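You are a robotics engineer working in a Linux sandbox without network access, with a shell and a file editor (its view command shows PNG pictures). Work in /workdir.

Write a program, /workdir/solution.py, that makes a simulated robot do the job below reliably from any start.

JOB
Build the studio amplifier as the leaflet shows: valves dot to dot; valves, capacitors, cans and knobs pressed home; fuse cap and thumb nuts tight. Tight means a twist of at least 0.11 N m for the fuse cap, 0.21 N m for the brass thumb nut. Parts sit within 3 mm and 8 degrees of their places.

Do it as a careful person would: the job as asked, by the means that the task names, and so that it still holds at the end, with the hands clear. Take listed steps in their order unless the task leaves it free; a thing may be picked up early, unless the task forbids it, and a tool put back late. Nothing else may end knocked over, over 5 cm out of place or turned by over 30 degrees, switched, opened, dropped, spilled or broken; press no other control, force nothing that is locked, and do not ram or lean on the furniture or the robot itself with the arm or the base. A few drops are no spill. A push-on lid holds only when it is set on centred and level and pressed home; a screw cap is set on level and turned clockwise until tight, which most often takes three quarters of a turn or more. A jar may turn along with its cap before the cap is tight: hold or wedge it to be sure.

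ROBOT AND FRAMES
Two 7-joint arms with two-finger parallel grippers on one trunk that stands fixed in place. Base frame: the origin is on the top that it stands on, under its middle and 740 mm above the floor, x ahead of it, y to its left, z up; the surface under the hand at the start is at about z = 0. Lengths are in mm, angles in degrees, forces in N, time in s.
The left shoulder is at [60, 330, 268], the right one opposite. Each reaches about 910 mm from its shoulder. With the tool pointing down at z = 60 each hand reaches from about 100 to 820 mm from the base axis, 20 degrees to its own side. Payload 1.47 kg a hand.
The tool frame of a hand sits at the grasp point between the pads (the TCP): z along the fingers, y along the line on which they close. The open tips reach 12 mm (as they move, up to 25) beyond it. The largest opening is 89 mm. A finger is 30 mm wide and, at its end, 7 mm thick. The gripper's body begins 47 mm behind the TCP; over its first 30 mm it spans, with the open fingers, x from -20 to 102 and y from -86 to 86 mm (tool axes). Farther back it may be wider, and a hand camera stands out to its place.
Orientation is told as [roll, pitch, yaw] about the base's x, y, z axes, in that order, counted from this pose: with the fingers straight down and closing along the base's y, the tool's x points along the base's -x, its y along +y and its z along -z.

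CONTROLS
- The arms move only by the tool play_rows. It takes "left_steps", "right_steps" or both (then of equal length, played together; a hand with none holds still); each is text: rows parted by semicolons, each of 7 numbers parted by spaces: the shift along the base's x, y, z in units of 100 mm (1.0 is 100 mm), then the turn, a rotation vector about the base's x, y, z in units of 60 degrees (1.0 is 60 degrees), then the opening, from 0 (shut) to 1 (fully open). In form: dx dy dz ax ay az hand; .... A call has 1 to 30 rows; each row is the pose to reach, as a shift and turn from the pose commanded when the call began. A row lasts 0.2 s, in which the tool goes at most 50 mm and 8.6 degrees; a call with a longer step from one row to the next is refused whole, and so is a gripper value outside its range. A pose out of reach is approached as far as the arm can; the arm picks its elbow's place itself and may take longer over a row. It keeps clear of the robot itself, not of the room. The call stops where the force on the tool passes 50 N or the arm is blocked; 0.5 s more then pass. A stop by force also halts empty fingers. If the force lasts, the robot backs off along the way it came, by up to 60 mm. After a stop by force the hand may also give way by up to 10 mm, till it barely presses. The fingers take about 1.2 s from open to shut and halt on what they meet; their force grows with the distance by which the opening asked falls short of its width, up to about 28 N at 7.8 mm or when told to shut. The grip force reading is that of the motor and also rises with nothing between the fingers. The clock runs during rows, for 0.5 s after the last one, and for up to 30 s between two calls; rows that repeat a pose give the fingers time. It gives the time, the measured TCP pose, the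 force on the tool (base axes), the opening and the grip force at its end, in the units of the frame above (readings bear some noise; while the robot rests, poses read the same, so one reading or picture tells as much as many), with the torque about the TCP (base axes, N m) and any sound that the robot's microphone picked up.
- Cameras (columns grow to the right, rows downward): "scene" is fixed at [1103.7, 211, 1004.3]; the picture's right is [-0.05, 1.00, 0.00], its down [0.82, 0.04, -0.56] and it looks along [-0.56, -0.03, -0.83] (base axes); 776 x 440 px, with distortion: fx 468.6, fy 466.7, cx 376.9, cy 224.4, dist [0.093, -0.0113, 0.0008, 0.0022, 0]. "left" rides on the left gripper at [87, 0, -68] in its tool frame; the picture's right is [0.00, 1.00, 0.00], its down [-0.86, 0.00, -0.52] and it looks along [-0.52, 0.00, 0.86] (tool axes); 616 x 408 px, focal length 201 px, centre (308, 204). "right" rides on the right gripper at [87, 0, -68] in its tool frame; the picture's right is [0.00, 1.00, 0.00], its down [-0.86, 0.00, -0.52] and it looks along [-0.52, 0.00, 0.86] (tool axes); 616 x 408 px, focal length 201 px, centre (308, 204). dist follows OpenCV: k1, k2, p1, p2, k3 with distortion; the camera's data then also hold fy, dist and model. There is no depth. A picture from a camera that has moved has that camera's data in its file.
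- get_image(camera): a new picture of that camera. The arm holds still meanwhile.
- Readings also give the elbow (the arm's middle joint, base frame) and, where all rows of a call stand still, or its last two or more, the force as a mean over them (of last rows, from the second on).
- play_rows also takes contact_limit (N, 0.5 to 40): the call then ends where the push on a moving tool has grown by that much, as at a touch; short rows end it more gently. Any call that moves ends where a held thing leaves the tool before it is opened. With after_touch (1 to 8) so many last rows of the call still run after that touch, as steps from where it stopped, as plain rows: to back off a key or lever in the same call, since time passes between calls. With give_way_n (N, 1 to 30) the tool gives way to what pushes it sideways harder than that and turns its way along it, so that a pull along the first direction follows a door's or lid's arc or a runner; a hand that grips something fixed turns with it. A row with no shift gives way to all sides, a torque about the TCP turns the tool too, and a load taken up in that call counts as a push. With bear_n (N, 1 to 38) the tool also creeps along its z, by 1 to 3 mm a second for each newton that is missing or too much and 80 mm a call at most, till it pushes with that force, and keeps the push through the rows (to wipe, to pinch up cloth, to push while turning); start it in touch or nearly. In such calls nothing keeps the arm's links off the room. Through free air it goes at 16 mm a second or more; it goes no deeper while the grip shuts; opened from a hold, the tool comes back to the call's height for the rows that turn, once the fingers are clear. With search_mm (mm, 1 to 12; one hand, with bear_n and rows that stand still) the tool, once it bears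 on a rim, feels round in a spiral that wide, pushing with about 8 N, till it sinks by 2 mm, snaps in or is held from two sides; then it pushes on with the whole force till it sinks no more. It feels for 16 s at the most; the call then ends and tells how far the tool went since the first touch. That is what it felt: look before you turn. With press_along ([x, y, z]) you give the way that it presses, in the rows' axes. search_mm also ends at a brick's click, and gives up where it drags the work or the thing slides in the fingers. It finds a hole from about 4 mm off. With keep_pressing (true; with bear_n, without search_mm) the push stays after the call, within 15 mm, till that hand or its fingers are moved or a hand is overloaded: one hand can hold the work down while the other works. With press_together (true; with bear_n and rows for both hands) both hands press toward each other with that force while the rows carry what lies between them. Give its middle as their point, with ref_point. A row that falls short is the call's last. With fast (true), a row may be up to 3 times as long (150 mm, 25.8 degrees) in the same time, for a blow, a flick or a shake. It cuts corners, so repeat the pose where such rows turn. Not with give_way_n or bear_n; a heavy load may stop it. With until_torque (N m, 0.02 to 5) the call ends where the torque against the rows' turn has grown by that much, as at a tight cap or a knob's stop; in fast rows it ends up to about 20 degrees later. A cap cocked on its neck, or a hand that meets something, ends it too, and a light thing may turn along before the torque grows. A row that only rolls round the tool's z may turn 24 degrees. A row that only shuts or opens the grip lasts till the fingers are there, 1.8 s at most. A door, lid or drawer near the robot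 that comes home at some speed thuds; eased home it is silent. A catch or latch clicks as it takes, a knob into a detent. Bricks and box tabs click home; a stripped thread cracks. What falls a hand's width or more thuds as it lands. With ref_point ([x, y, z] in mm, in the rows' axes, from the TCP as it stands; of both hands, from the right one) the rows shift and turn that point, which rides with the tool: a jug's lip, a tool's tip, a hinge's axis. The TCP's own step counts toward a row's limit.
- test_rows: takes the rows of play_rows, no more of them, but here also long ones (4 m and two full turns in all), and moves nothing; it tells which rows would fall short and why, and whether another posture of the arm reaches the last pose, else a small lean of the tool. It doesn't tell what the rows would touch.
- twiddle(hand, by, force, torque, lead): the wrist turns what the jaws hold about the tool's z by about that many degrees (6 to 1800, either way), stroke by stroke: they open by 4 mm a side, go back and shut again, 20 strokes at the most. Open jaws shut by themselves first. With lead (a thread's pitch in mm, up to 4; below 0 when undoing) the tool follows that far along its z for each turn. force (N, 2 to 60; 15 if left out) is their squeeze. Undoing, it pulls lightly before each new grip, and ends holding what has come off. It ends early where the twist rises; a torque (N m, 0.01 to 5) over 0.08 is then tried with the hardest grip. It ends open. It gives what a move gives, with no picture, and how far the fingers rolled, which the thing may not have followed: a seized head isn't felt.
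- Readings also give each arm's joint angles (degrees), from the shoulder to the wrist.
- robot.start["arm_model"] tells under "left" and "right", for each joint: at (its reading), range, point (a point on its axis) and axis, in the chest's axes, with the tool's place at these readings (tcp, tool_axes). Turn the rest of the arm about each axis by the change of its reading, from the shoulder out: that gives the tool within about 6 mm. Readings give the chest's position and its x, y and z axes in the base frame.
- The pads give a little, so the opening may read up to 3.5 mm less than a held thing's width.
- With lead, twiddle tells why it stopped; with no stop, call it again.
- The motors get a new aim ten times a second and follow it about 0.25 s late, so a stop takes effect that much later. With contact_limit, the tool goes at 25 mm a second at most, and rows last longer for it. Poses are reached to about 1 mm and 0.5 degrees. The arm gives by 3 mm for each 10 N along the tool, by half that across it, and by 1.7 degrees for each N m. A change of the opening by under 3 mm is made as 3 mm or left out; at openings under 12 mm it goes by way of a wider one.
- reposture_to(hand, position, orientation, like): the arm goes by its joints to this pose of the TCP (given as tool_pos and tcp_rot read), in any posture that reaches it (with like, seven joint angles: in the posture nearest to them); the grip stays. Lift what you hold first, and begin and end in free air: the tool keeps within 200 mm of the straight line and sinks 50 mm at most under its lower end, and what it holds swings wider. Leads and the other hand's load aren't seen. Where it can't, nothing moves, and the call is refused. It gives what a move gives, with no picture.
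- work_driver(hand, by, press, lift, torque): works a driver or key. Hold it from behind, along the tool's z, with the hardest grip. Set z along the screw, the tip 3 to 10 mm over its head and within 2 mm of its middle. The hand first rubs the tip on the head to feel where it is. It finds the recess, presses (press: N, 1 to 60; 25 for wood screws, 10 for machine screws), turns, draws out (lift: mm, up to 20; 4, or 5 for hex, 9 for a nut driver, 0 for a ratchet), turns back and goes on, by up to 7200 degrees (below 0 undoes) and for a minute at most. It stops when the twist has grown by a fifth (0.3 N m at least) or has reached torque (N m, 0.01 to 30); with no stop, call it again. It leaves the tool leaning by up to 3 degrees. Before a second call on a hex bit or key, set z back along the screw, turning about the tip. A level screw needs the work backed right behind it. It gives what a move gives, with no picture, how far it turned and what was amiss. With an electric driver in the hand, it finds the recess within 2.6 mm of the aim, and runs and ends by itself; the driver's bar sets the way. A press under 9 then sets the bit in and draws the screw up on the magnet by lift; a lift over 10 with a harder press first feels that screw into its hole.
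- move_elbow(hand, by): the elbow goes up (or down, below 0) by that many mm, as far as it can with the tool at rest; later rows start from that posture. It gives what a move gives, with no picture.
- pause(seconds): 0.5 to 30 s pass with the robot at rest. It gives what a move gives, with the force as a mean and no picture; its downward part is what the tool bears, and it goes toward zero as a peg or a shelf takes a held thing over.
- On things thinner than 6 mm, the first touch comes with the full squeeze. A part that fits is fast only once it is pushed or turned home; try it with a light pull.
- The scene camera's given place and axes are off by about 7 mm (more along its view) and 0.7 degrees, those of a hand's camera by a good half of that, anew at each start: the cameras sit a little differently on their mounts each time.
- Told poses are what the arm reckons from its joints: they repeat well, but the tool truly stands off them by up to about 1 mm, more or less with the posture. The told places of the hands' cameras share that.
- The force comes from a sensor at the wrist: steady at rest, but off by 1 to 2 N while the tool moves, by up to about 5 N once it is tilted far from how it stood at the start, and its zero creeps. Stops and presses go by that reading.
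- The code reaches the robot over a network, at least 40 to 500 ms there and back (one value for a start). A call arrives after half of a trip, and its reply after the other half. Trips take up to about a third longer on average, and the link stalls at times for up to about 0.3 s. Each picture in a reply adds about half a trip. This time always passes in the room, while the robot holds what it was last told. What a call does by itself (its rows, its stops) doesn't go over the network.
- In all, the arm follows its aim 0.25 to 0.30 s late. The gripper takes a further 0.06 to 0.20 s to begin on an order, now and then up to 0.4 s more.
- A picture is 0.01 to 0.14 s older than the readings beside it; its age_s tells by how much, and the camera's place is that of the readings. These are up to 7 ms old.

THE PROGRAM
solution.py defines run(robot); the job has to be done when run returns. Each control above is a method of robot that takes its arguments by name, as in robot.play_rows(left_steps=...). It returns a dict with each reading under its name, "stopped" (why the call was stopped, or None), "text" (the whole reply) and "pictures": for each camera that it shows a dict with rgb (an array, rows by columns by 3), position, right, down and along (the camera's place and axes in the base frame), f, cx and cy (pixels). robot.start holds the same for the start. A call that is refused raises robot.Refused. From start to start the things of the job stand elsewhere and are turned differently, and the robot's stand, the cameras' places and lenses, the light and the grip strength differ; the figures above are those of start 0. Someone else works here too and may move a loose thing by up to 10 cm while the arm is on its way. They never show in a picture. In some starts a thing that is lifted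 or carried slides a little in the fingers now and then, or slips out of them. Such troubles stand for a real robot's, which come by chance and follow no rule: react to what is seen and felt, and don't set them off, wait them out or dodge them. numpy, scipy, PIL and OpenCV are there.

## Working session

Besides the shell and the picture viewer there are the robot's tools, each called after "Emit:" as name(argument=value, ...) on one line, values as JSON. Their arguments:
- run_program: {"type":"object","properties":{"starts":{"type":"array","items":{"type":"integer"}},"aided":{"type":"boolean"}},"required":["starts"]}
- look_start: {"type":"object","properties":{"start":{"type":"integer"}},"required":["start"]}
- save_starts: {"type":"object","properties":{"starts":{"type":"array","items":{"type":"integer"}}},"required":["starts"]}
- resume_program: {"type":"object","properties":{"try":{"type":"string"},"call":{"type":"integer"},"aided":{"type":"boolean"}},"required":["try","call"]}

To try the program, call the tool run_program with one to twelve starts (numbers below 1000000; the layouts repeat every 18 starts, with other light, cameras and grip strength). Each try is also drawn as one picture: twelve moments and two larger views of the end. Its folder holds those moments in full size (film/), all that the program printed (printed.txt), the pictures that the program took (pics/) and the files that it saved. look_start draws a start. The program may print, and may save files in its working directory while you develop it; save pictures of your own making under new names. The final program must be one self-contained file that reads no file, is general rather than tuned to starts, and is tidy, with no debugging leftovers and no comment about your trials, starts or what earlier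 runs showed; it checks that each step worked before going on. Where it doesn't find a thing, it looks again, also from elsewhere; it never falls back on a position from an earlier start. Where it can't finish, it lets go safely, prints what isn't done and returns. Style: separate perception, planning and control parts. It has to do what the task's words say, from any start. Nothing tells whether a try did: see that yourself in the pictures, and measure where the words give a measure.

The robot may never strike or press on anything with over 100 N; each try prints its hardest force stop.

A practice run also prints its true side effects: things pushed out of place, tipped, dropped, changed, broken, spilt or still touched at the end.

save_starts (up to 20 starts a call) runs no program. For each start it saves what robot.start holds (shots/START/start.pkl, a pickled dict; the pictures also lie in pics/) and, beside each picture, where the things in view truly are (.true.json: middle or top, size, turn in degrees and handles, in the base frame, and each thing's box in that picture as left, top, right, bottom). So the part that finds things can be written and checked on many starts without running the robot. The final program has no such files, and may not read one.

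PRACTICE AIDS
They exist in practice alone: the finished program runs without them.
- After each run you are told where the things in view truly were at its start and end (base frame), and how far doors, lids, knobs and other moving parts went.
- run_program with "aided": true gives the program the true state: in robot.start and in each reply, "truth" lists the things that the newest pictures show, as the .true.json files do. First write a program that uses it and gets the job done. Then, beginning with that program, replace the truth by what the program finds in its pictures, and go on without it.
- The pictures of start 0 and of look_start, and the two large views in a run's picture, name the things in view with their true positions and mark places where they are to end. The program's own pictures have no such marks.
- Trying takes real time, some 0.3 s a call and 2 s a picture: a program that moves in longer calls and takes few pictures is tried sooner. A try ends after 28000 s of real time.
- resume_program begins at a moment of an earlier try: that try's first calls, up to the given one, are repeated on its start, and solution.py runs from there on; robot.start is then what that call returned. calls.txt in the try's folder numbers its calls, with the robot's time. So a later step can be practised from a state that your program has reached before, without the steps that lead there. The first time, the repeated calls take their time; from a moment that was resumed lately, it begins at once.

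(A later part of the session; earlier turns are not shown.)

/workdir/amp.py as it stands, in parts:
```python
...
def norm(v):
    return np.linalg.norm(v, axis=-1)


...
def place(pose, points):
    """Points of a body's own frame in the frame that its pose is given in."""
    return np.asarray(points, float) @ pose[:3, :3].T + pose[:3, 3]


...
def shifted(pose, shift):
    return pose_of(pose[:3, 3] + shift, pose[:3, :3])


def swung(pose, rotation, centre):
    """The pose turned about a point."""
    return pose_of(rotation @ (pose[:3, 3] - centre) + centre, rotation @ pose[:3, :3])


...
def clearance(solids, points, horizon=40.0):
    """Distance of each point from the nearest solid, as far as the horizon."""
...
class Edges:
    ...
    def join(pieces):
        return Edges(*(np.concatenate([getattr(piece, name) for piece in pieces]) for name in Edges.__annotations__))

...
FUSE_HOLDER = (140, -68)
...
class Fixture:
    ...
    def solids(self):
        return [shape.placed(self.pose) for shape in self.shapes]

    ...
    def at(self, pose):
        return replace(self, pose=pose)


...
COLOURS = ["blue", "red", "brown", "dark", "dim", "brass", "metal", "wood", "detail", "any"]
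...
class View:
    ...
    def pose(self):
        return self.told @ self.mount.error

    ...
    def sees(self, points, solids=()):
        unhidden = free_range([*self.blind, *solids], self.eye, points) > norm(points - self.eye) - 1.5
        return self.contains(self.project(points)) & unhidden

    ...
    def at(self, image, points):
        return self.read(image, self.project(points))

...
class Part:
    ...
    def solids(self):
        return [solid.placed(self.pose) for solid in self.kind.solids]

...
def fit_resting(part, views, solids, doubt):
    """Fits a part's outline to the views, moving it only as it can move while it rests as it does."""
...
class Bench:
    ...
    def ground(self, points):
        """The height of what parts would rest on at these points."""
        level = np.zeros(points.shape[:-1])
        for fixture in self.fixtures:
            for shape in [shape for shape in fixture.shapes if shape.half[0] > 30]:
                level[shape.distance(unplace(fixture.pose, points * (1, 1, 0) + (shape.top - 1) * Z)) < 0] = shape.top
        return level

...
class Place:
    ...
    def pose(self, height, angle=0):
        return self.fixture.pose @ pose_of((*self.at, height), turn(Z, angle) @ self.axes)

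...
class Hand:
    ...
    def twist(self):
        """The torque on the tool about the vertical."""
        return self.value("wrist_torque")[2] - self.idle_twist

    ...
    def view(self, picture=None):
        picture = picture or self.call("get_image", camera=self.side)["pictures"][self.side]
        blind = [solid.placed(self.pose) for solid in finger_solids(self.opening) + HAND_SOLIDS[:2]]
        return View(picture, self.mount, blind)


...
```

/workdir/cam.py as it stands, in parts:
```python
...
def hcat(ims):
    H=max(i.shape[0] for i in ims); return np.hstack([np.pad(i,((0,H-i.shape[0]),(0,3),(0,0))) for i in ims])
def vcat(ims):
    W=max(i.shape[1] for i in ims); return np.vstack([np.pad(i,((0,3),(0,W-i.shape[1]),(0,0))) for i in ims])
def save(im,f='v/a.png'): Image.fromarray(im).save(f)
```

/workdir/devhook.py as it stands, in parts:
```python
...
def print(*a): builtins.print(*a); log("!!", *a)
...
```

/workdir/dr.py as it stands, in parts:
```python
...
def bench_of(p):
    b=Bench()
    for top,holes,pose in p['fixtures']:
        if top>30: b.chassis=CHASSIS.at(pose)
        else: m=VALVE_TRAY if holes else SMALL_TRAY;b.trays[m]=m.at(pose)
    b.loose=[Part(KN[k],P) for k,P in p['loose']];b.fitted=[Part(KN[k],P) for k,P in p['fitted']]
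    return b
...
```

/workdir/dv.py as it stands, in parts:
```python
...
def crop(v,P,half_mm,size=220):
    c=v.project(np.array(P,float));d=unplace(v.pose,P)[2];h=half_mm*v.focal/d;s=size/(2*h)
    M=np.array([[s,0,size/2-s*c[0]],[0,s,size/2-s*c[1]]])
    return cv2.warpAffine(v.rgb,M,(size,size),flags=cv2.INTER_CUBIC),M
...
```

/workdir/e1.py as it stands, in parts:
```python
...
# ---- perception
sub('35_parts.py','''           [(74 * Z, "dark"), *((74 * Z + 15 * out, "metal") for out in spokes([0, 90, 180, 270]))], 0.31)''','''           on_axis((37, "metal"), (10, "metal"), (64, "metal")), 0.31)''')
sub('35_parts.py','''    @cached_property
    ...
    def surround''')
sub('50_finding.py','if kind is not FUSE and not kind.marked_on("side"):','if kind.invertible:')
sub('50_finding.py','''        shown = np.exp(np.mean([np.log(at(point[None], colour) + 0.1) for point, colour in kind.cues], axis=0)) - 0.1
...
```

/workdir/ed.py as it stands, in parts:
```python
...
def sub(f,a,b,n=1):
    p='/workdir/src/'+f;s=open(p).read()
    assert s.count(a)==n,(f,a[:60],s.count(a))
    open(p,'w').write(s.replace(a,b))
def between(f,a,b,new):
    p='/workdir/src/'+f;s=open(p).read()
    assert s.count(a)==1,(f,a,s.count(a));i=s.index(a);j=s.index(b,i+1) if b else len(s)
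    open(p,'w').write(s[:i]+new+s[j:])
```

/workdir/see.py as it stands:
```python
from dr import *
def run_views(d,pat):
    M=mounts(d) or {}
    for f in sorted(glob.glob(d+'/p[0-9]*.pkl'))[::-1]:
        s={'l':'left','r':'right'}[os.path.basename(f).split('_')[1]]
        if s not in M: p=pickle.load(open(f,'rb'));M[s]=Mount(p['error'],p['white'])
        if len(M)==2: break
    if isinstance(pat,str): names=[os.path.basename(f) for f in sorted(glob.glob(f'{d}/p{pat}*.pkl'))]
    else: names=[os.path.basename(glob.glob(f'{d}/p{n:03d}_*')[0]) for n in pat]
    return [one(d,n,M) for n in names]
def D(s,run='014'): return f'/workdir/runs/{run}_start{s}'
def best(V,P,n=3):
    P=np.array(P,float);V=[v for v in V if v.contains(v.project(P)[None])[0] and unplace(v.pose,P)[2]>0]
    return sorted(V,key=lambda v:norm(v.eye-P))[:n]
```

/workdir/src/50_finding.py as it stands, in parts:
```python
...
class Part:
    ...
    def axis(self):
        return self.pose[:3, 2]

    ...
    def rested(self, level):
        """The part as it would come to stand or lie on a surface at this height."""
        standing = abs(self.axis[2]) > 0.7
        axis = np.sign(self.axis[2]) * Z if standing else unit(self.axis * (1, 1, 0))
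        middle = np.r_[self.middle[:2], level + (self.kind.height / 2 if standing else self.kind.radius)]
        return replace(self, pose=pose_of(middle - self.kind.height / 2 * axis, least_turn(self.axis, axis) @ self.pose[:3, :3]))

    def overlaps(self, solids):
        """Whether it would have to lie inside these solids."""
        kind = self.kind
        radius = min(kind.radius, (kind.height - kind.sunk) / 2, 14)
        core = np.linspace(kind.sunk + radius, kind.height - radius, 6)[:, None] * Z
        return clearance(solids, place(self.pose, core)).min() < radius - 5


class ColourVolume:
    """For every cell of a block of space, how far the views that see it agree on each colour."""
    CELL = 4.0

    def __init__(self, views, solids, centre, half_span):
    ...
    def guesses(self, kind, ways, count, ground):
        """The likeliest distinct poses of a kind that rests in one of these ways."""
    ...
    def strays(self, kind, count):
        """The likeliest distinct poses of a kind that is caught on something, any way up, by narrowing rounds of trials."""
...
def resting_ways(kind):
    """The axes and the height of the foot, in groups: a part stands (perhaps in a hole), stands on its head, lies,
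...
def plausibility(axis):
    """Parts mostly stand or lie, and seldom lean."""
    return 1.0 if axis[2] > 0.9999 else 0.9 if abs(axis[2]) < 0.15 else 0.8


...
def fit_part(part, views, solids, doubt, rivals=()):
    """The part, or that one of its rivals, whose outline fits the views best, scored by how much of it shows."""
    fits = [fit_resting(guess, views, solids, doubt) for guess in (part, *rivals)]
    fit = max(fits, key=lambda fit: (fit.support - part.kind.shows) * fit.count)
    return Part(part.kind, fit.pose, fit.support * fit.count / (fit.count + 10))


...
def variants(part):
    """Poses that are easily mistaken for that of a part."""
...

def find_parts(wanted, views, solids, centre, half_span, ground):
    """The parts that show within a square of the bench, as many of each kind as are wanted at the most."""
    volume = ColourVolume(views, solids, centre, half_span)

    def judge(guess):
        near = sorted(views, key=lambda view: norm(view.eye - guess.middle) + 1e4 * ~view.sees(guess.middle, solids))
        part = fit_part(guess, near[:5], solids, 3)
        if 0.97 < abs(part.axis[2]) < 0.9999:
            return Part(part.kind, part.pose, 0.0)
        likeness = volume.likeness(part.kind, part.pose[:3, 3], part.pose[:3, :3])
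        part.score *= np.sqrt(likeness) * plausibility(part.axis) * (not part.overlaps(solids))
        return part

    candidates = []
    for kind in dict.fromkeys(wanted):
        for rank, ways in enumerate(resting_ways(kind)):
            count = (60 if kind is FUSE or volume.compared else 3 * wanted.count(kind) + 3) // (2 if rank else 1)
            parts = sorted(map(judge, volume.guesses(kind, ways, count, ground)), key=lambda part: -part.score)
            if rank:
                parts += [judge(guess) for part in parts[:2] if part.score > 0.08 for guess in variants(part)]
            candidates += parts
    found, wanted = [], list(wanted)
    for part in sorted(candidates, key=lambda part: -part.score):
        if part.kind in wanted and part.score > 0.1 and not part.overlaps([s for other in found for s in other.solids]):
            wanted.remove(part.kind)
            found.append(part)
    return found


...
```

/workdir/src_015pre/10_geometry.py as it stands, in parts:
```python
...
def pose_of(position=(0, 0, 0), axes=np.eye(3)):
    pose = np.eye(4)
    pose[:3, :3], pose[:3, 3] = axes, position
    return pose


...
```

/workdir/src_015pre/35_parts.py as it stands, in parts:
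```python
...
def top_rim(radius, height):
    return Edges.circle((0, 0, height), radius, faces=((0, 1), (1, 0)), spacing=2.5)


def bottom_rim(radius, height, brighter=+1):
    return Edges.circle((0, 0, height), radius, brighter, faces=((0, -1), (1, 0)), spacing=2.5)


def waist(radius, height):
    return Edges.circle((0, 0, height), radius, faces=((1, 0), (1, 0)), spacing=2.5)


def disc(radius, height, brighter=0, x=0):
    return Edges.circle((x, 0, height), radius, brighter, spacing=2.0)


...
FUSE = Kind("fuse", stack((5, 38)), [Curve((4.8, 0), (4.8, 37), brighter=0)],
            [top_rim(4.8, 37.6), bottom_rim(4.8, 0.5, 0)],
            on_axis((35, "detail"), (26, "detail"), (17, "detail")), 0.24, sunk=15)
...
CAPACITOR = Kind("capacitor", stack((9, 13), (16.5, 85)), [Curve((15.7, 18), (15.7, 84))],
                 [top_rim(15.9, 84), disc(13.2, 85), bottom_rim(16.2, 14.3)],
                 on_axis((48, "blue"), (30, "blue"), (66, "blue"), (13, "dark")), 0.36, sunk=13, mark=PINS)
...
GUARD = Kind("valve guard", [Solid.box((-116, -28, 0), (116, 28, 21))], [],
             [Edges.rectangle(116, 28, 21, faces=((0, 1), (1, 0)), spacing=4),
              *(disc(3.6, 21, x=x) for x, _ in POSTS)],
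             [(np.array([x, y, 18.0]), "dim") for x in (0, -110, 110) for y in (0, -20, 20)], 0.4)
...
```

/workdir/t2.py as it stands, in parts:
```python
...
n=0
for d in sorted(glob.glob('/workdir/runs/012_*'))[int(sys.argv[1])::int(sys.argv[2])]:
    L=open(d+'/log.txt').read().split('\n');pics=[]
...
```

```bash
cd /workdir; export OMP_NUM_THREADS=1 OPENBLAS_NUM_THREADS=1; cat > e.py <<'E'
from ed import *
sub('35_parts.py','[top_rim(15.9, 84), disc(13.2, 85), bottom_rim(16.2, 14.3)]','[top_rim(15.9, 84), disc(13.2, 85), waist(16, 19.6), bottom_rim(16.2, 14.3)]')
f='50_finding.py'
between(f,'def find_parts(','''    found, wanted = [], list(wanted)''','''def fit_askew(part, views, solids):
    """The pose near that of a part, turned and shifted any way, whose outline fits the views best."""
    chance, size = np.random.default_rng(0), max(part.kind.height / 2, part.kind.radius)
    for spread in (5, 5, 3):
        twists = spread * chance.normal(size=(8, 6))
        turns = Rotation.from_rotvec(1.2 * twists[:, 3:] / size).as_matrix()
        poses = [shifted(swung(part.pose, rotation, part.middle), 0.7 * twist[:3]) for rotation, twist in zip(turns, twists)]
        part = fit_part(part, views, solids, 3, [Part(part.kind, pose) for pose in poses])
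    return part


def fit_closely(part, views, solids, ground):
    """A part where close views show it: standing or lying on the ground, unless it is plainly otherwise."""
    seen = fit_part(part, views, solids, 3, variants(part))
    if part.kind is GUARD or not part.doubtful and seen.score > part.kind.shows:
        return seen
    askew = fit_askew(seen, views, solids)
    settled = askew.rested(ground(askew.middle))
    rivals = [settled, *variants(settled), *[seen] * (plausibility(seen.axis) > 0.8)]
    resting = fit_part(rivals[0], views, solids, 3, rivals[1:])
    return askew if askew.score > 1.15 * resting.score else resting


def find_parts(wanted, views, solids, centre, half_span, ground):
    """The parts that show within a square of the bench, as many of each kind as are wanted at the most."""
    volume = ColourVolume(views, solids, centre, half_span)

    def judge(guess, askew=False):
        near = sorted(views, key=lambda view: norm(view.eye - guess.middle) + 1e4 * ~view.sees(guess.middle, solids))[:5]
        part = fit_askew(guess, near, solids) if askew else fit_part(guess, near, solids, 3)
        if 0.97 < abs(part.axis[2]) < 0.9999 and not volume.compared:
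            return Part(part.kind, part.pose, 0.0)
        likeness = min(volume.likeness(part.kind, part.pose[:3, 3], part.pose[:3, :3]), 1.3)
        part.score *= np.sqrt(likeness) * plausibility(part.axis) * part.rests_on(solids)
        return part

    def ranked(guesses):
        return sorted(map(judge, guesses), key=lambda part: -part.score)

    candidates = []
    for kind in dict.fromkeys(wanted):
        for rank, ways in enumerate(resting_ways(kind)):
            count = (60 if kind is FUSE else 20 if volume.compared else 3 * wanted.count(kind) + 3) // (2 if rank else 1)
            parts = ranked(volume.guesses(kind, ways, count, ground))
            if rank:
                parts += ranked(guess for part in parts[:2] if part.score > 0.08 for guess in variants(part))
            candidates += parts
        if volume.compared and kind is not GUARD:
            candidates += [judge(part, askew=True) for part in ranked(volume.strays(kind, 24))[:3]]
''')
sub(f,'''        return clearance(solids, place(self.pose, core)).min() < radius - 5
''','''        return clearance(solids, place(self.pose, core)).min() < radius - 5

    def rests_on(self, solids):
        """Whether it is at these solids, neither in the air nor inside them."""
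        skin = np.concatenate([solid.skin(8) for solid in self.solids])
        return clearance(solids, skin).min() < 6 and not self.overlaps(solids)
''')
E
python3 e.py; ./mk.sh; time ./two.sh c14.py
```

```text
101.3 acitor tilt90 0.50:e1/1 -> 0.49/0.36:e1/0 16+2s
92.2 acitor tilt90 0.49:e1/1 -> 0.61/0.36:e1/1 17+2s
93.2 acitor tilt90  0+0s
96.2 acitor tilt90 0.48:e2/1 -> 0.53/0.36:e0/1 20+2s
101.1 fuse tilt90 0.48:e1/1 0.23:e235/90 0.19:e8/0 -> 0.49/0.24:e1/1 12+1s
95.1 fuse tilt0 0.61:e1/1 0.28:e170/0 0.21:e17/0 -> 0.47/0.24:e1/1 15+0s
97.1 fuse tilt90 0.44:e1/0 0.28:e261/90 0.25:e11/0 -> 0.39/0.24:e1/1 15+1s
91.1 fuse tilt90 0.53:e1/0 0.28:e73/90 0.22:e16/0 -> 0.51/0.24:e2/0 14+1s
93.1 fuse tilt145 0.40:e1/1 0.22:e268/35 0.18:e637/35 12+0s
99.1 fuse tilt0 0.64:e1/1 0.28:e156/0 0.25:e16/0 -> 0.46/0.24:e1/1 13+0s
100.3 guard tilt0 0.81:e1/0 -> 0.48/0.4:e1/0 2+0s
100.1 knob tilt88 0.36:e2/3 -> 0.52/0.38:e1/2 11+1s
90.1 knob tilt180 0.30:e2/4 -> 0.59/0.38:e1/0 12+1s
94.1 knob tilt0 0.70:e1/0 -> 0.60/0.38:e1/0 11+0s
96.1 knob tilt88 0.38:e1/7 -> 0.48/0.38:e1/2 13+2s
92.1 knob tilt88 0.53:e1/5 -> 0.63/0.38:e1/0 10+1s
98.1 knob tilt0 0.51:e1/3 -> 0.73/0.38:e1/1 11+0s
100.2 ld_can tilt89 0.34:e2/1 -> 0.56/0.31:e1/1 21+2s
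93.3 ld_can tilt90 0.55:e1/0 0.50:e1/0 -> 0.55/0.31:e2/1 23+2s
95.2 ld_can tilt90  12+0s
98.3 ld_can tilt0 0.42:e2/0 -> 0.60/0.31:e1/0 16+0s
92.4 mb_nut tilt? 0.68:notruth 0.16:notruth 10+0s
100.4 mb_nut tilt? 0.46:notruth -> 0.57/0.22:notruth [460.  -0.   8.] [ 0.  0. -1.] 9+0s
95.4 mb_nut tilt? 0.56:notruth 12+0s
99.3 mb_nut tilt? 0.57:notruth 0.15:notruth -> 0.45/0.22:notruth [333. 159.  58.] [0. 0. 1.] 11+0s
91.2 se_cap tilt0 0.20:e14/49 8+0s
98.2 se_cap tilt90 0.59:e1/0 -> 0.68/0.36:e1/0 13+2s
101.2 se_cap tilt89 0.69:e1/3 -> 0.64/0.36:e1/3 10+2s
94.2 se_cap tilt0 0.59:e2/0 -> 0.43/0.36:e1/0 12+0s
94.3 valve tilt134  11+0s
95.3 valve tilt109 0.26:e2/0 -> 0.32/0.23:e2/0 18+2s
97.3 valve tilt92 0.41:e1/0 0.29:e103/3 20+0s
98.4 valve tilt85 0.37:e1/2 -> 0.31/0.23:e2/1 22+2s
99.2 valve tilt92 0.24:e14/3 -> 0.39/0.25:e1/1 19+2s
101.4 valve tilt0 0.48:e1/1 -> 0.36/0.25:e1/1 18+0s
92.3 valve tilt90 0.35:e3/1 -> 0.53/0.23:e2/0 16+2s
94.4 valve tilt0 0.48:e2/0 -> 0.40/0.23:e1/0 18+0s
97.2 valve tilt92 0.48:e1/1 -> 0.45/0.25:e1/1 20+2s
real	5m15.884s
user	9m54.635s
sys	0m2.284s
```

```bash
cd /workdir; export OMP_NUM_THREADS=1 OPENBLAS_NUM_THREADS=1; sed -n 120,204p src/10_geometry.py; cat > t.py <<'E'
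from see import *
rows=[]
for d in sorted(glob.glob('runs/012_*')+glob.glob('runs/014_*')):
    out=[];ims=[]
    for pat in ('*highfuse.','*hoverfuse.','*highfusecap.','*hoverfusecap.','*highcapacitor.'):
        V=run_views(d,pat)
        if not V: out.append('-');ims.append(np.zeros((120,120,3),np.uint8));continue
        v=V[-1];b=bench_of(v.p);b.fitted=[q for q in b.fitted if q.kind is not FUSE];q=Part(FUSE,b.chassis.pose@pose_of((*FUSE_HOLDER,52)))
        S=b.solids();P=place(q.pose,np.array([28,31.])[:,None]*Z)
        f=fit_resting(q,[v],S,1)
        out.append(f"{f.support:.2f}/{f.count} d{v.at(v.colours,P)[:,COLOURS.index('dark')].mean()/255:.2f}");ims.append(crop(v,P[0],20,120)[0])
    print(d[-11:],'  '.join(out));rows.append(vcat(ims[:4]))
save(vcat([hcat(rows[:12]),hcat(rows[12:])]))
E
python3 t.py
```

```text
@dataclass(eq=False)
class Solid:
    """An upright prism of its own frame with rounded sides: a box, or a cylinder if rounded all the way."""
    pose: np.ndarray
    half: np.ndarray
    rounding: float = 0.0

    @staticmethod
    def box(low, high):
        low, high = np.array(low, float), np.array(high, float)
        return Solid(pose_of((low + high) / 2), (high - low) / 2)

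    @staticmethod
    def cylinder(x, y, bottom, top, radius):
        return Solid(pose_of((x, y, (bottom + top) / 2)), np.array([radius, radius, (top - bottom) / 2]), radius)

    @staticmethod
    def rod(start, end, radius):
        pose = pose_of(start, least_turn(Z, end - start))
        return Solid.cylinder(0, 0, -radius, norm(end - start) + radius, radius).placed(pose)

    @property
    def top(self):
        return self.pose[2, 3] + np.abs(self.pose[2, :3]) @ self.half

    def placed(self, pose):
        return Solid(pose @ self.pose, self.half, self.rounding)

    def distance(self, points):
        """Signed distance from the surface, below zero inside."""
        q = np.abs(unplace(self.pose, points))
        a, b = q[..., 0] - (self.half[0] - self.rounding), q[..., 1] - (self.half[1] - self.rounding)
        side = np.hypot(np.maximum(a, 0), np.maximum(b, 0)) + np.minimum(np.maximum(a, b), 0) - self.rounding
        end = q[..., 2] - self.half[2]
        return np.hypot(np.maximum(side, 0), np.maximum(end, 0)) + np.minimum(np.maximum(side, end), 0)

    def entry(self, eye, points):
        """At what share of the way from the eye to each point the solid begins; infinite if the line misses it."""
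        origin = unplace(self.pose, eye)
        ray = unplace(self.pose, points) - origin
        ray = np.where(np.abs(ray) < 1e-9, 1e-9, ray)
        a, b = (-self.half - origin) / ray, (self.half - origin) / ray
        enter, leave = np.minimum(a, b).max(axis=-1), np.maximum(a, b).min(axis=-1)
        if self.rounding:
            square = ray[..., 0] ** 2 + ray[..., 1] ** 2
            middle = -(ray[..., :2] @ origin[:2]) / square
            reach = np.sqrt(np.maximum(middle ** 2 - (origin[:2] @ origin[:2] - self.rounding ** 2) / square, 0))
            enter, leave = np.maximum(enter, middle - reach), np.minimum(leave, middle + reach)
        return np.where((enter < leave) & (leave > 0), enter, np.inf)

    def skin(self, spacing):
        """Points all over the surface of the enclosing box."""
        ticks = [np.linspace(-h, h, int(np.ceil(2 * h / spacing)) + 1) for h in self.half]
        grid = np.stack(np.meshgrid(*ticks), axis=-1).reshape(-1, 3)
        grid = grid[np.isclose(np.abs(grid), self.half).any(axis=1)]
        if self.rounding:
            grid[:, :2] *= np.minimum(1, self.rounding / np.maximum(norm(grid[:, :2]), 1e-9))[:, None]
        return place(self.pose, grid)


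def clearance(solids, points, horizon=40.0):
    """Distance of each point from the nearest solid, as far as the horizon."""
    flat = points.reshape(-1, 3)
    least = np.full(len(flat), float(horizon))
    low, high = flat.min(axis=0, initial=np.inf), flat.max(axis=0, initial=-np.inf)
    for solid in solids:
        extent = np.abs(solid.pose[:3, :3]) @ solid.half + horizon
        if (solid.pose[:3, 3] + extent < low).any() or (solid.pose[:3, 3] - extent > high).any():
            continue
        near = np.flatnonzero(np.abs(flat[:, 2] - solid.pose[2, 3]) < extent[2])
        near = near[(np.abs(flat[near, :2] - solid.pose[:2, 3]) < extent[:2]).all(axis=1)]
        least[near] = np.minimum(least[near], solid.distance(flat[near]))
    return least.reshape(points.shape[:-1])


def free_range(solids, eye, points):
    """How far the eye sees toward each point before a solid begins."""
    share = np.full(points.shape[:-1], np.inf)
    for solid in solids:
        share = np.minimum(share, solid.entry(eye, points))
    return share * norm(points - eye)


012_start66 -  -  -  -  -
012_start67 -  -  -  -  -
012_start68 -  -  -  -  -
012_start69 -  -  -  -  -
012_start70 -  -  -  -  -
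012_start71 -  -  -  -  -
012_start72 -  -  -  -  -
012_start73 -  -  -  -  -
012_start74 -  -  -  -  -
012_start75 -  -  -  -  -
012_start76 -  -  -  -  -
012_start77 -  -  -  -  -
14_start100 -  -  -  -  -
14_start101 -  -  -  -  -
014_start90 -  -  -  -  -
014_start91 -  -  -  -  -
014_start92 -  -  -  -  -
014_start93 -  -  -  -  -
014_start94 -  -  -  -  -
014_start95 -  -  -  -  -
014_start96 -  -  -  -  -
014_start97 -  -  -  -  -
014_start98 -  -  -  -  -
014_start99 -  -  -  -  -
```

View /workdir/v/a.png

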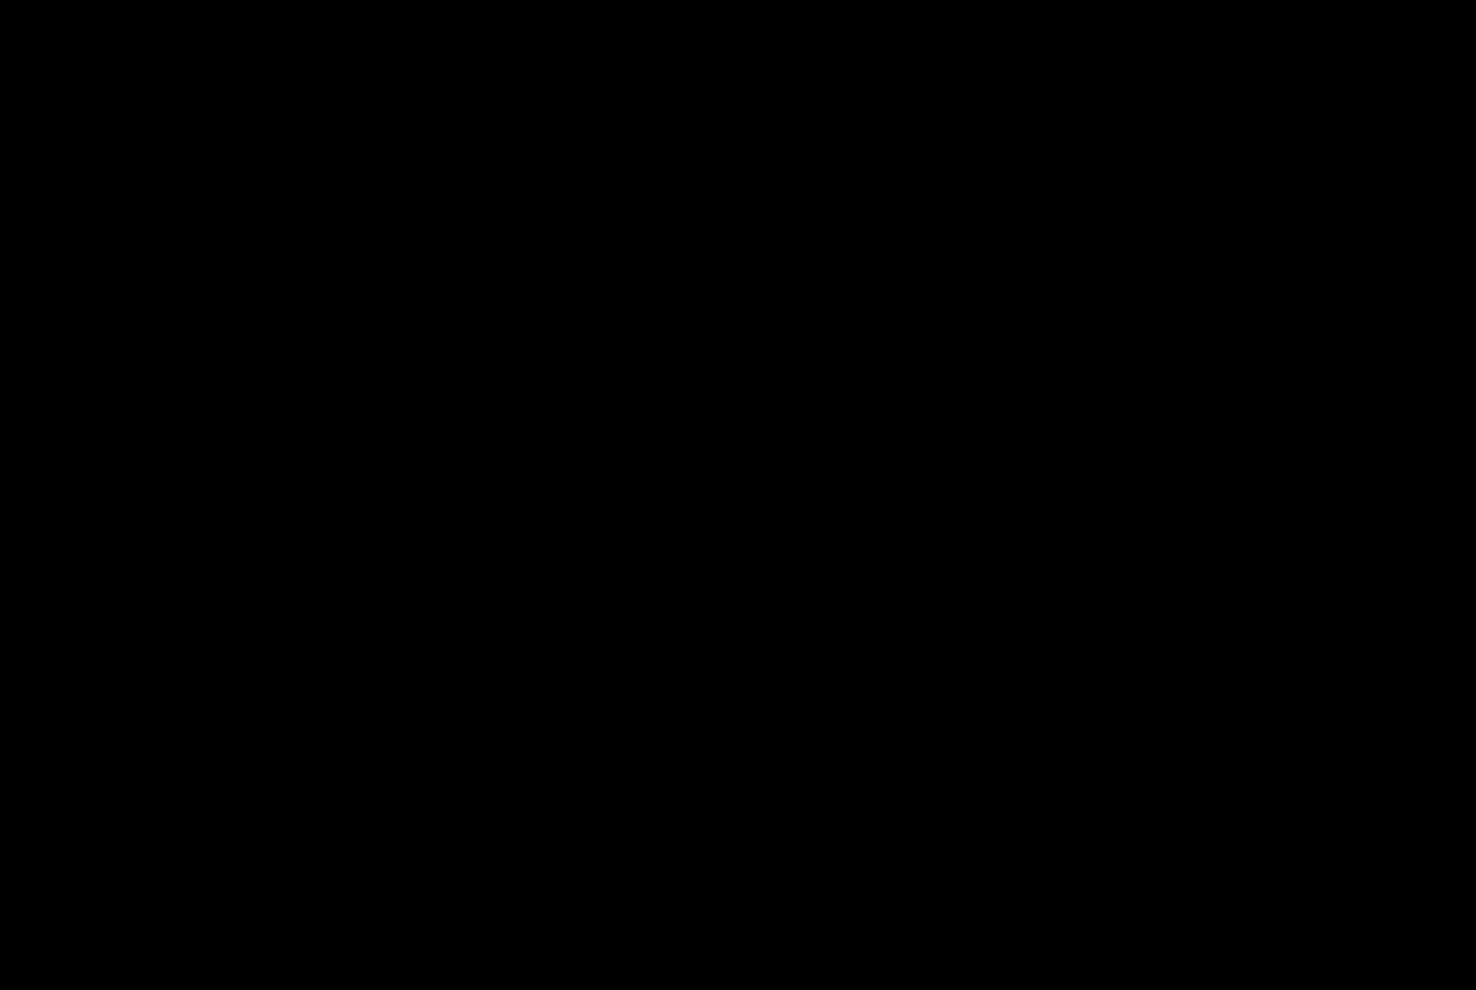

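```bash
cd /workdir; export OMP_NUM_THREADS=1 OPENBLAS_NUM_THREADS=1; ls runs/012_start66 | sed -n 30,60p | tr '\n' ' '; sed -i "s/V=run_views(d,pat)/V=run_views(d,[int(os.path.basename(f)[1:4]) for f in sorted(glob.glob(f'{d}\/p{pat}pkl'))][-1:])/; s/,'\*highcapacitor.')/)/" t.py; python3 t.py
```

```text
p026_r_examinerectifiervalve.pkl p027_r_examinerectifiervalve.pkl p028_r_examinerectifiervalve.pkl p029_l_examineknob.pkl p030_l_examineknob.pkl p031_l_examineknob.pkl p032_l_overknob.pkl p033_l_highknob.pkl p034_l_hoverknob.pkl p035_l_pointer.pkl p036_l_examineknob.pkl p037_l_examineknob.pkl p038_l_examineknob.pkl p039_l_overknob.pkl p040_l_highknob.pkl p041_l_hoverknob.pkl p042_l_pointer.pkl p043_l_examineknob.pkl p044_l_examineknob.pkl p045_l_examineknob.pkl p046_l_overknob.pkl p047_l_highknob.pkl p048_l_hoverknob.pkl p049_l_pointer.pkl p050_l_overfuse.pkl p051_l_highfuse.pkl p052_l_hoverfuse.pkl p053_l_overfusecap.pkl p054_l_highfusecap.pkl p055_l_hoverfusecap.pkl p056_r_overcapacitor.pkl 012_start66 0.42/12 d0.65  0.17/18 d0.00  0.61/12 d0.00  0.06/17 d0.00
012_start67 0.21/13 d0.04  0.41/19 d0.00  0.60/15 d0.00  0.07/21 d0.00
012_start68 0.30/13 d0.20  0.46/21 d0.00  0.56/14 d0.00  0.14/21 d0.00
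012_start69 0.24/14 d0.00  0.27/21 d0.02  0.48/12 d0.00  0.01/19 d0.00
012_start70 0.48/11 d0.00  0.31/18 d0.00  0.62/13 d0.00  0.19/17 d0.00
012_start71 0.34/13 d0.00  0.41/19 d0.00  0.60/12 d0.00  0.04/18 d0.00
012_start72 0.29/14 d0.83  0.34/18 d0.00  0.59/12 d0.00  0.06/17 d0.00
012_start73 0.23/11 d1.00  0.48/19 d0.00  0.46/13 d0.00  0.08/17 d0.00
012_start74 0.24/12 d0.14  0.24/21 d0.00  0.52/12 d0.00  0.04/20 d0.00
012_start75 0.16/14 d1.00  0.34/21 d0.15  0.62/14 d0.00  0.11/20 d0.00
012_start76 0.21/13 d0.00  0.40/19 d0.00  0.66/14 d0.00  0.04/20 d0.00
012_start77 0.17/14 d1.00  0.45/23 d0.00  0.52/12 d0.00  0.10/20 d0.00
14_start100 -  -  -  -
14_start101 0.15/15 d0.00  0.29/21 d0.07  -  -
014_start90 -  -  -  -
014_start91 0.17/14 d0.00  0.25/22 d0.00  -  -
014_start92 -  -  -  -
014_start93 -  -  -  -
014_start94 -  -  0.18/15 d0.72  0.27/22 d0.00
014_start95 0.29/14 d0.00  0.23/22 d0.06  -  -
014_start96 -  -  0.24/17 d0.18  0.12/22 d0.47
014_start97 0.13/14 d0.89  0.15/21 d0.03  -  -
014_start98 -  -  0.15/15 d1.00  0.20/21 d0.00
014_start99 0.06/14 d0.00  0.36/21 d0.53  -  -
```

View /workdir/v/a.png

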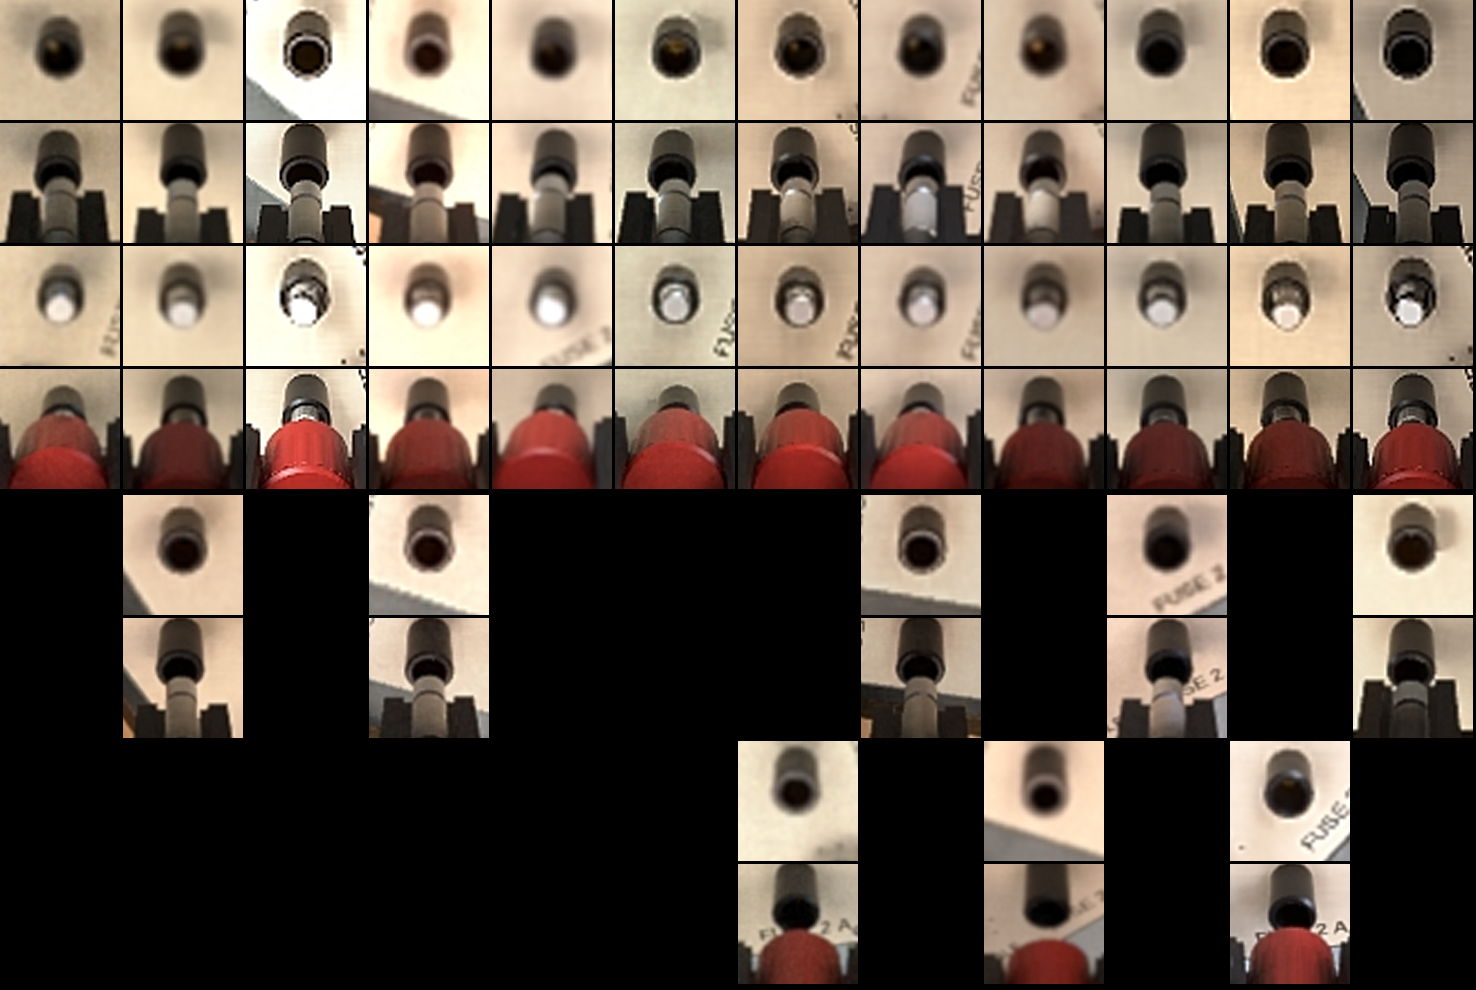

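```bash
cd /workdir; export OMP_NUM_THREADS=1 OPENBLAS_NUM_THREADS=1; cat > t.py <<'E'
from see import *
for d in sorted(glob.glob('runs/012_*')+glob.glob('runs/011_*')):
    out=[]
    for pat in ('*highfuse.','*highfusecap.'):
        V=run_views(d,[int(os.path.basename(f)[1:4]) for f in sorted(glob.glob(f'{d}/p{pat}pkl'))][-1:])
        if not V: continue
        v=V[-1];b=bench_of(v.p);P=place(b.chassis.pose,[(*FUSE_HOLDER,z) for z in range(77,88)])
        out.append(f"{(v.at(v.rgb,P)/v.mount.white).mean():.2f} dim{v.at(v.colours,P)[:,COLOURS.index('dim')].mean()/255:.2f}")
    print(d[-11:],'  '.join(out))
E
python3 t.py; cat mock.py
```

```text
011_start12 
/011_start4 
/011_start5 
012_start66 0.01 dim1.00  1.15 dim0.00
012_start67 0.03 dim1.00  0.97 dim0.00
012_start68 0.07 dim1.00  1.06 dim0.00
012_start69 0.08 dim1.00  0.99 dim0.00
012_start70 0.04 dim1.00  1.12 dim0.00
012_start71 0.03 dim1.00  0.92 dim0.00
012_start72 0.04 dim1.00  0.92 dim0.00
012_start73 0.05 dim1.00  0.98 dim0.00
012_start74 0.07 dim1.00  0.83 dim0.00
012_start75 0.02 dim1.00  0.98 dim0.00
012_start76 0.03 dim1.00  1.03 dim0.00
012_start77 0.01 dim1.00  1.27 dim0.00
"kinematic stand-in for the robot: checks row limits, reach and the program's logic"
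from lay import *
import amp
class Fake:
    class Refused(Exception): pass
    def __init__(s,st,L):
        s.start=st;s.L=L;s.t=0;s.n=0;s.pics=0;s.repo=0;s.short=0
        s.q={k:np.array(st[k+'_joint angles']) for k in L};s.T={k:L[k].forward(s.q[k][None])[0][0] for k in L};s.w={k:88.8 for k in L};s.width=0
        s.start={**st,**s.rep()}
    def rep(s,stop=None):
        r=dict(stopped=stop,text='',time_s=s.t)
        for k in s.L:
            r[k+'_tool_pos']=s.T[k][:3,3];r[k+'_tcp_rot']=Rotation.from_matrix(s.T[k][:3,:3]@FINGERS_DOWN).as_euler('xyz',degrees=True);r[k+'_joint angles']=s.q[k];r[k+'_width']=s.w[k]
            r[k+'_contact_force']=r[k+'_wrist_torque']=[0,0,0]
        return r
    def play_rows(s,left_steps=None,right_steps=None,fast=False,**kw):
        k='left' if left_steps else 'right';rows=np.array([r.split() for r in (left_steps or right_steps).split(';')],float);T0=s.T[k];prev=T0;s.n+=1;s.t+=.8
        assert len(rows)<=30
        for r in rows:
            T=pose_of(T0[:3,3]+100*r[:3],Rotation.from_rotvec(60*r[3:6],degrees=True).as_matrix()@T0[:3,:3]);rv=rotation_vector(T[:3,:3]@prev[:3,:3].T);d=norm(T[:3,3]-prev[:3,3])
            lim=25.8 if fast else 24 if norm(np.cross(rv,T[:3,2]))<1 else 8.6
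            assert d<=(150 if fast else 50) and norm(rv)<=lim,(d,rv,fast)
            q,miss=s.L[k].solve(s.q[k][None],T[None],12);s.q[k]=q[0];prev=T;s.t+=.2
            s.T[k]=T if miss[0]<3 else s.L[k].forward(q)[0][0]
        s.short+=miss[0]>=3;s.w[k]=rows[-1,6]*88.8 or s.width
        return s.rep()
    def reposture_to(s,hand,position,orientation,like):
        s.repo+=1;s.t+=3;s.q[hand]=np.array(like);s.T[hand]=pose_of(position,Rotation.from_euler('xyz',orientation,degrees=True).as_matrix()@FINGERS_DOWN);return s.rep()
ROLL=Hand.roll
def test(s):
    b,L,st=layout(s);R=Fake(st,L);arms=Arms(R,b);sc=Scout(arms,b);F=Fitter(arms,sc,b);out=[]
    for K in b.missing: b.loose.append(Part(K,b.tray_of(K).pose@pose_of((-60,100,6))))
    def view(h,p=None): R.pics+=1;R.t+=.4;return type("V",(),dict(blind=[]))()
    Hand.view=view;amp.fit_part=lambda p,*a:replace(p,score=1);amp.read_mark=lambda *a:0
    sc.confirm=lambda *a:True;sc.check_load=lambda *a:True;sc.line_up=lambda h,*a,**k:h.view() is not None
    pick=F.pick
    def mypick(h,p,g): R.width=p.kind.width;pick(h,p,g)
    F.pick=mypick
    def touch(h,goal,f,stride=3): h.line(goal,stride);return bool(h.load) and f==3 and stride==3
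    Hand.touch=touch
    def push(h,*a): h.snapped=True
    Hand.push=push;turned=[];sc.read_pointer=lambda *a:0
    def myroll(h,c,a,*x,**k):
        ROLL(h,c,a,*x,**k)
        if 'bear_n' in k:
            turned.append(-a)
            if sum(turned)>HANDLING[h.load.kind].thread: return True
    Hand.roll=myroll
    for side in('right','left'):
        h=arms.use(side);n=[len(sc.look_round(h,place(b.chassis.pose,PLATE*Z),300,50*b.chassis.pose[:3,0]))]
        n+=[len(sc.look_round(h,place(t.pose,TRAY_TOP*Z),330)) for t in b.trays.values() if nearest_side(t.pose[:3,3])==side];out.append(str(n))
    sc.take_stock()
    for K,at in STEPS:
        turned.clear();r0=R.repo
        try: F.fit(K,at)
        except Setback as e:
            out.append(f'{K.name}: {e}');break
        if turned: out.append(str(turned[:2]))
        if R.repo>r0: out.append(f'{K.name[:3]}R{R.repo-r0}')
    print(s,f't{R.t:.0f} calls{R.n} pics{R.pics} short{R.short}',*out,flush=True)
for s in map(int,sys.argv[1:]): test(s)
```

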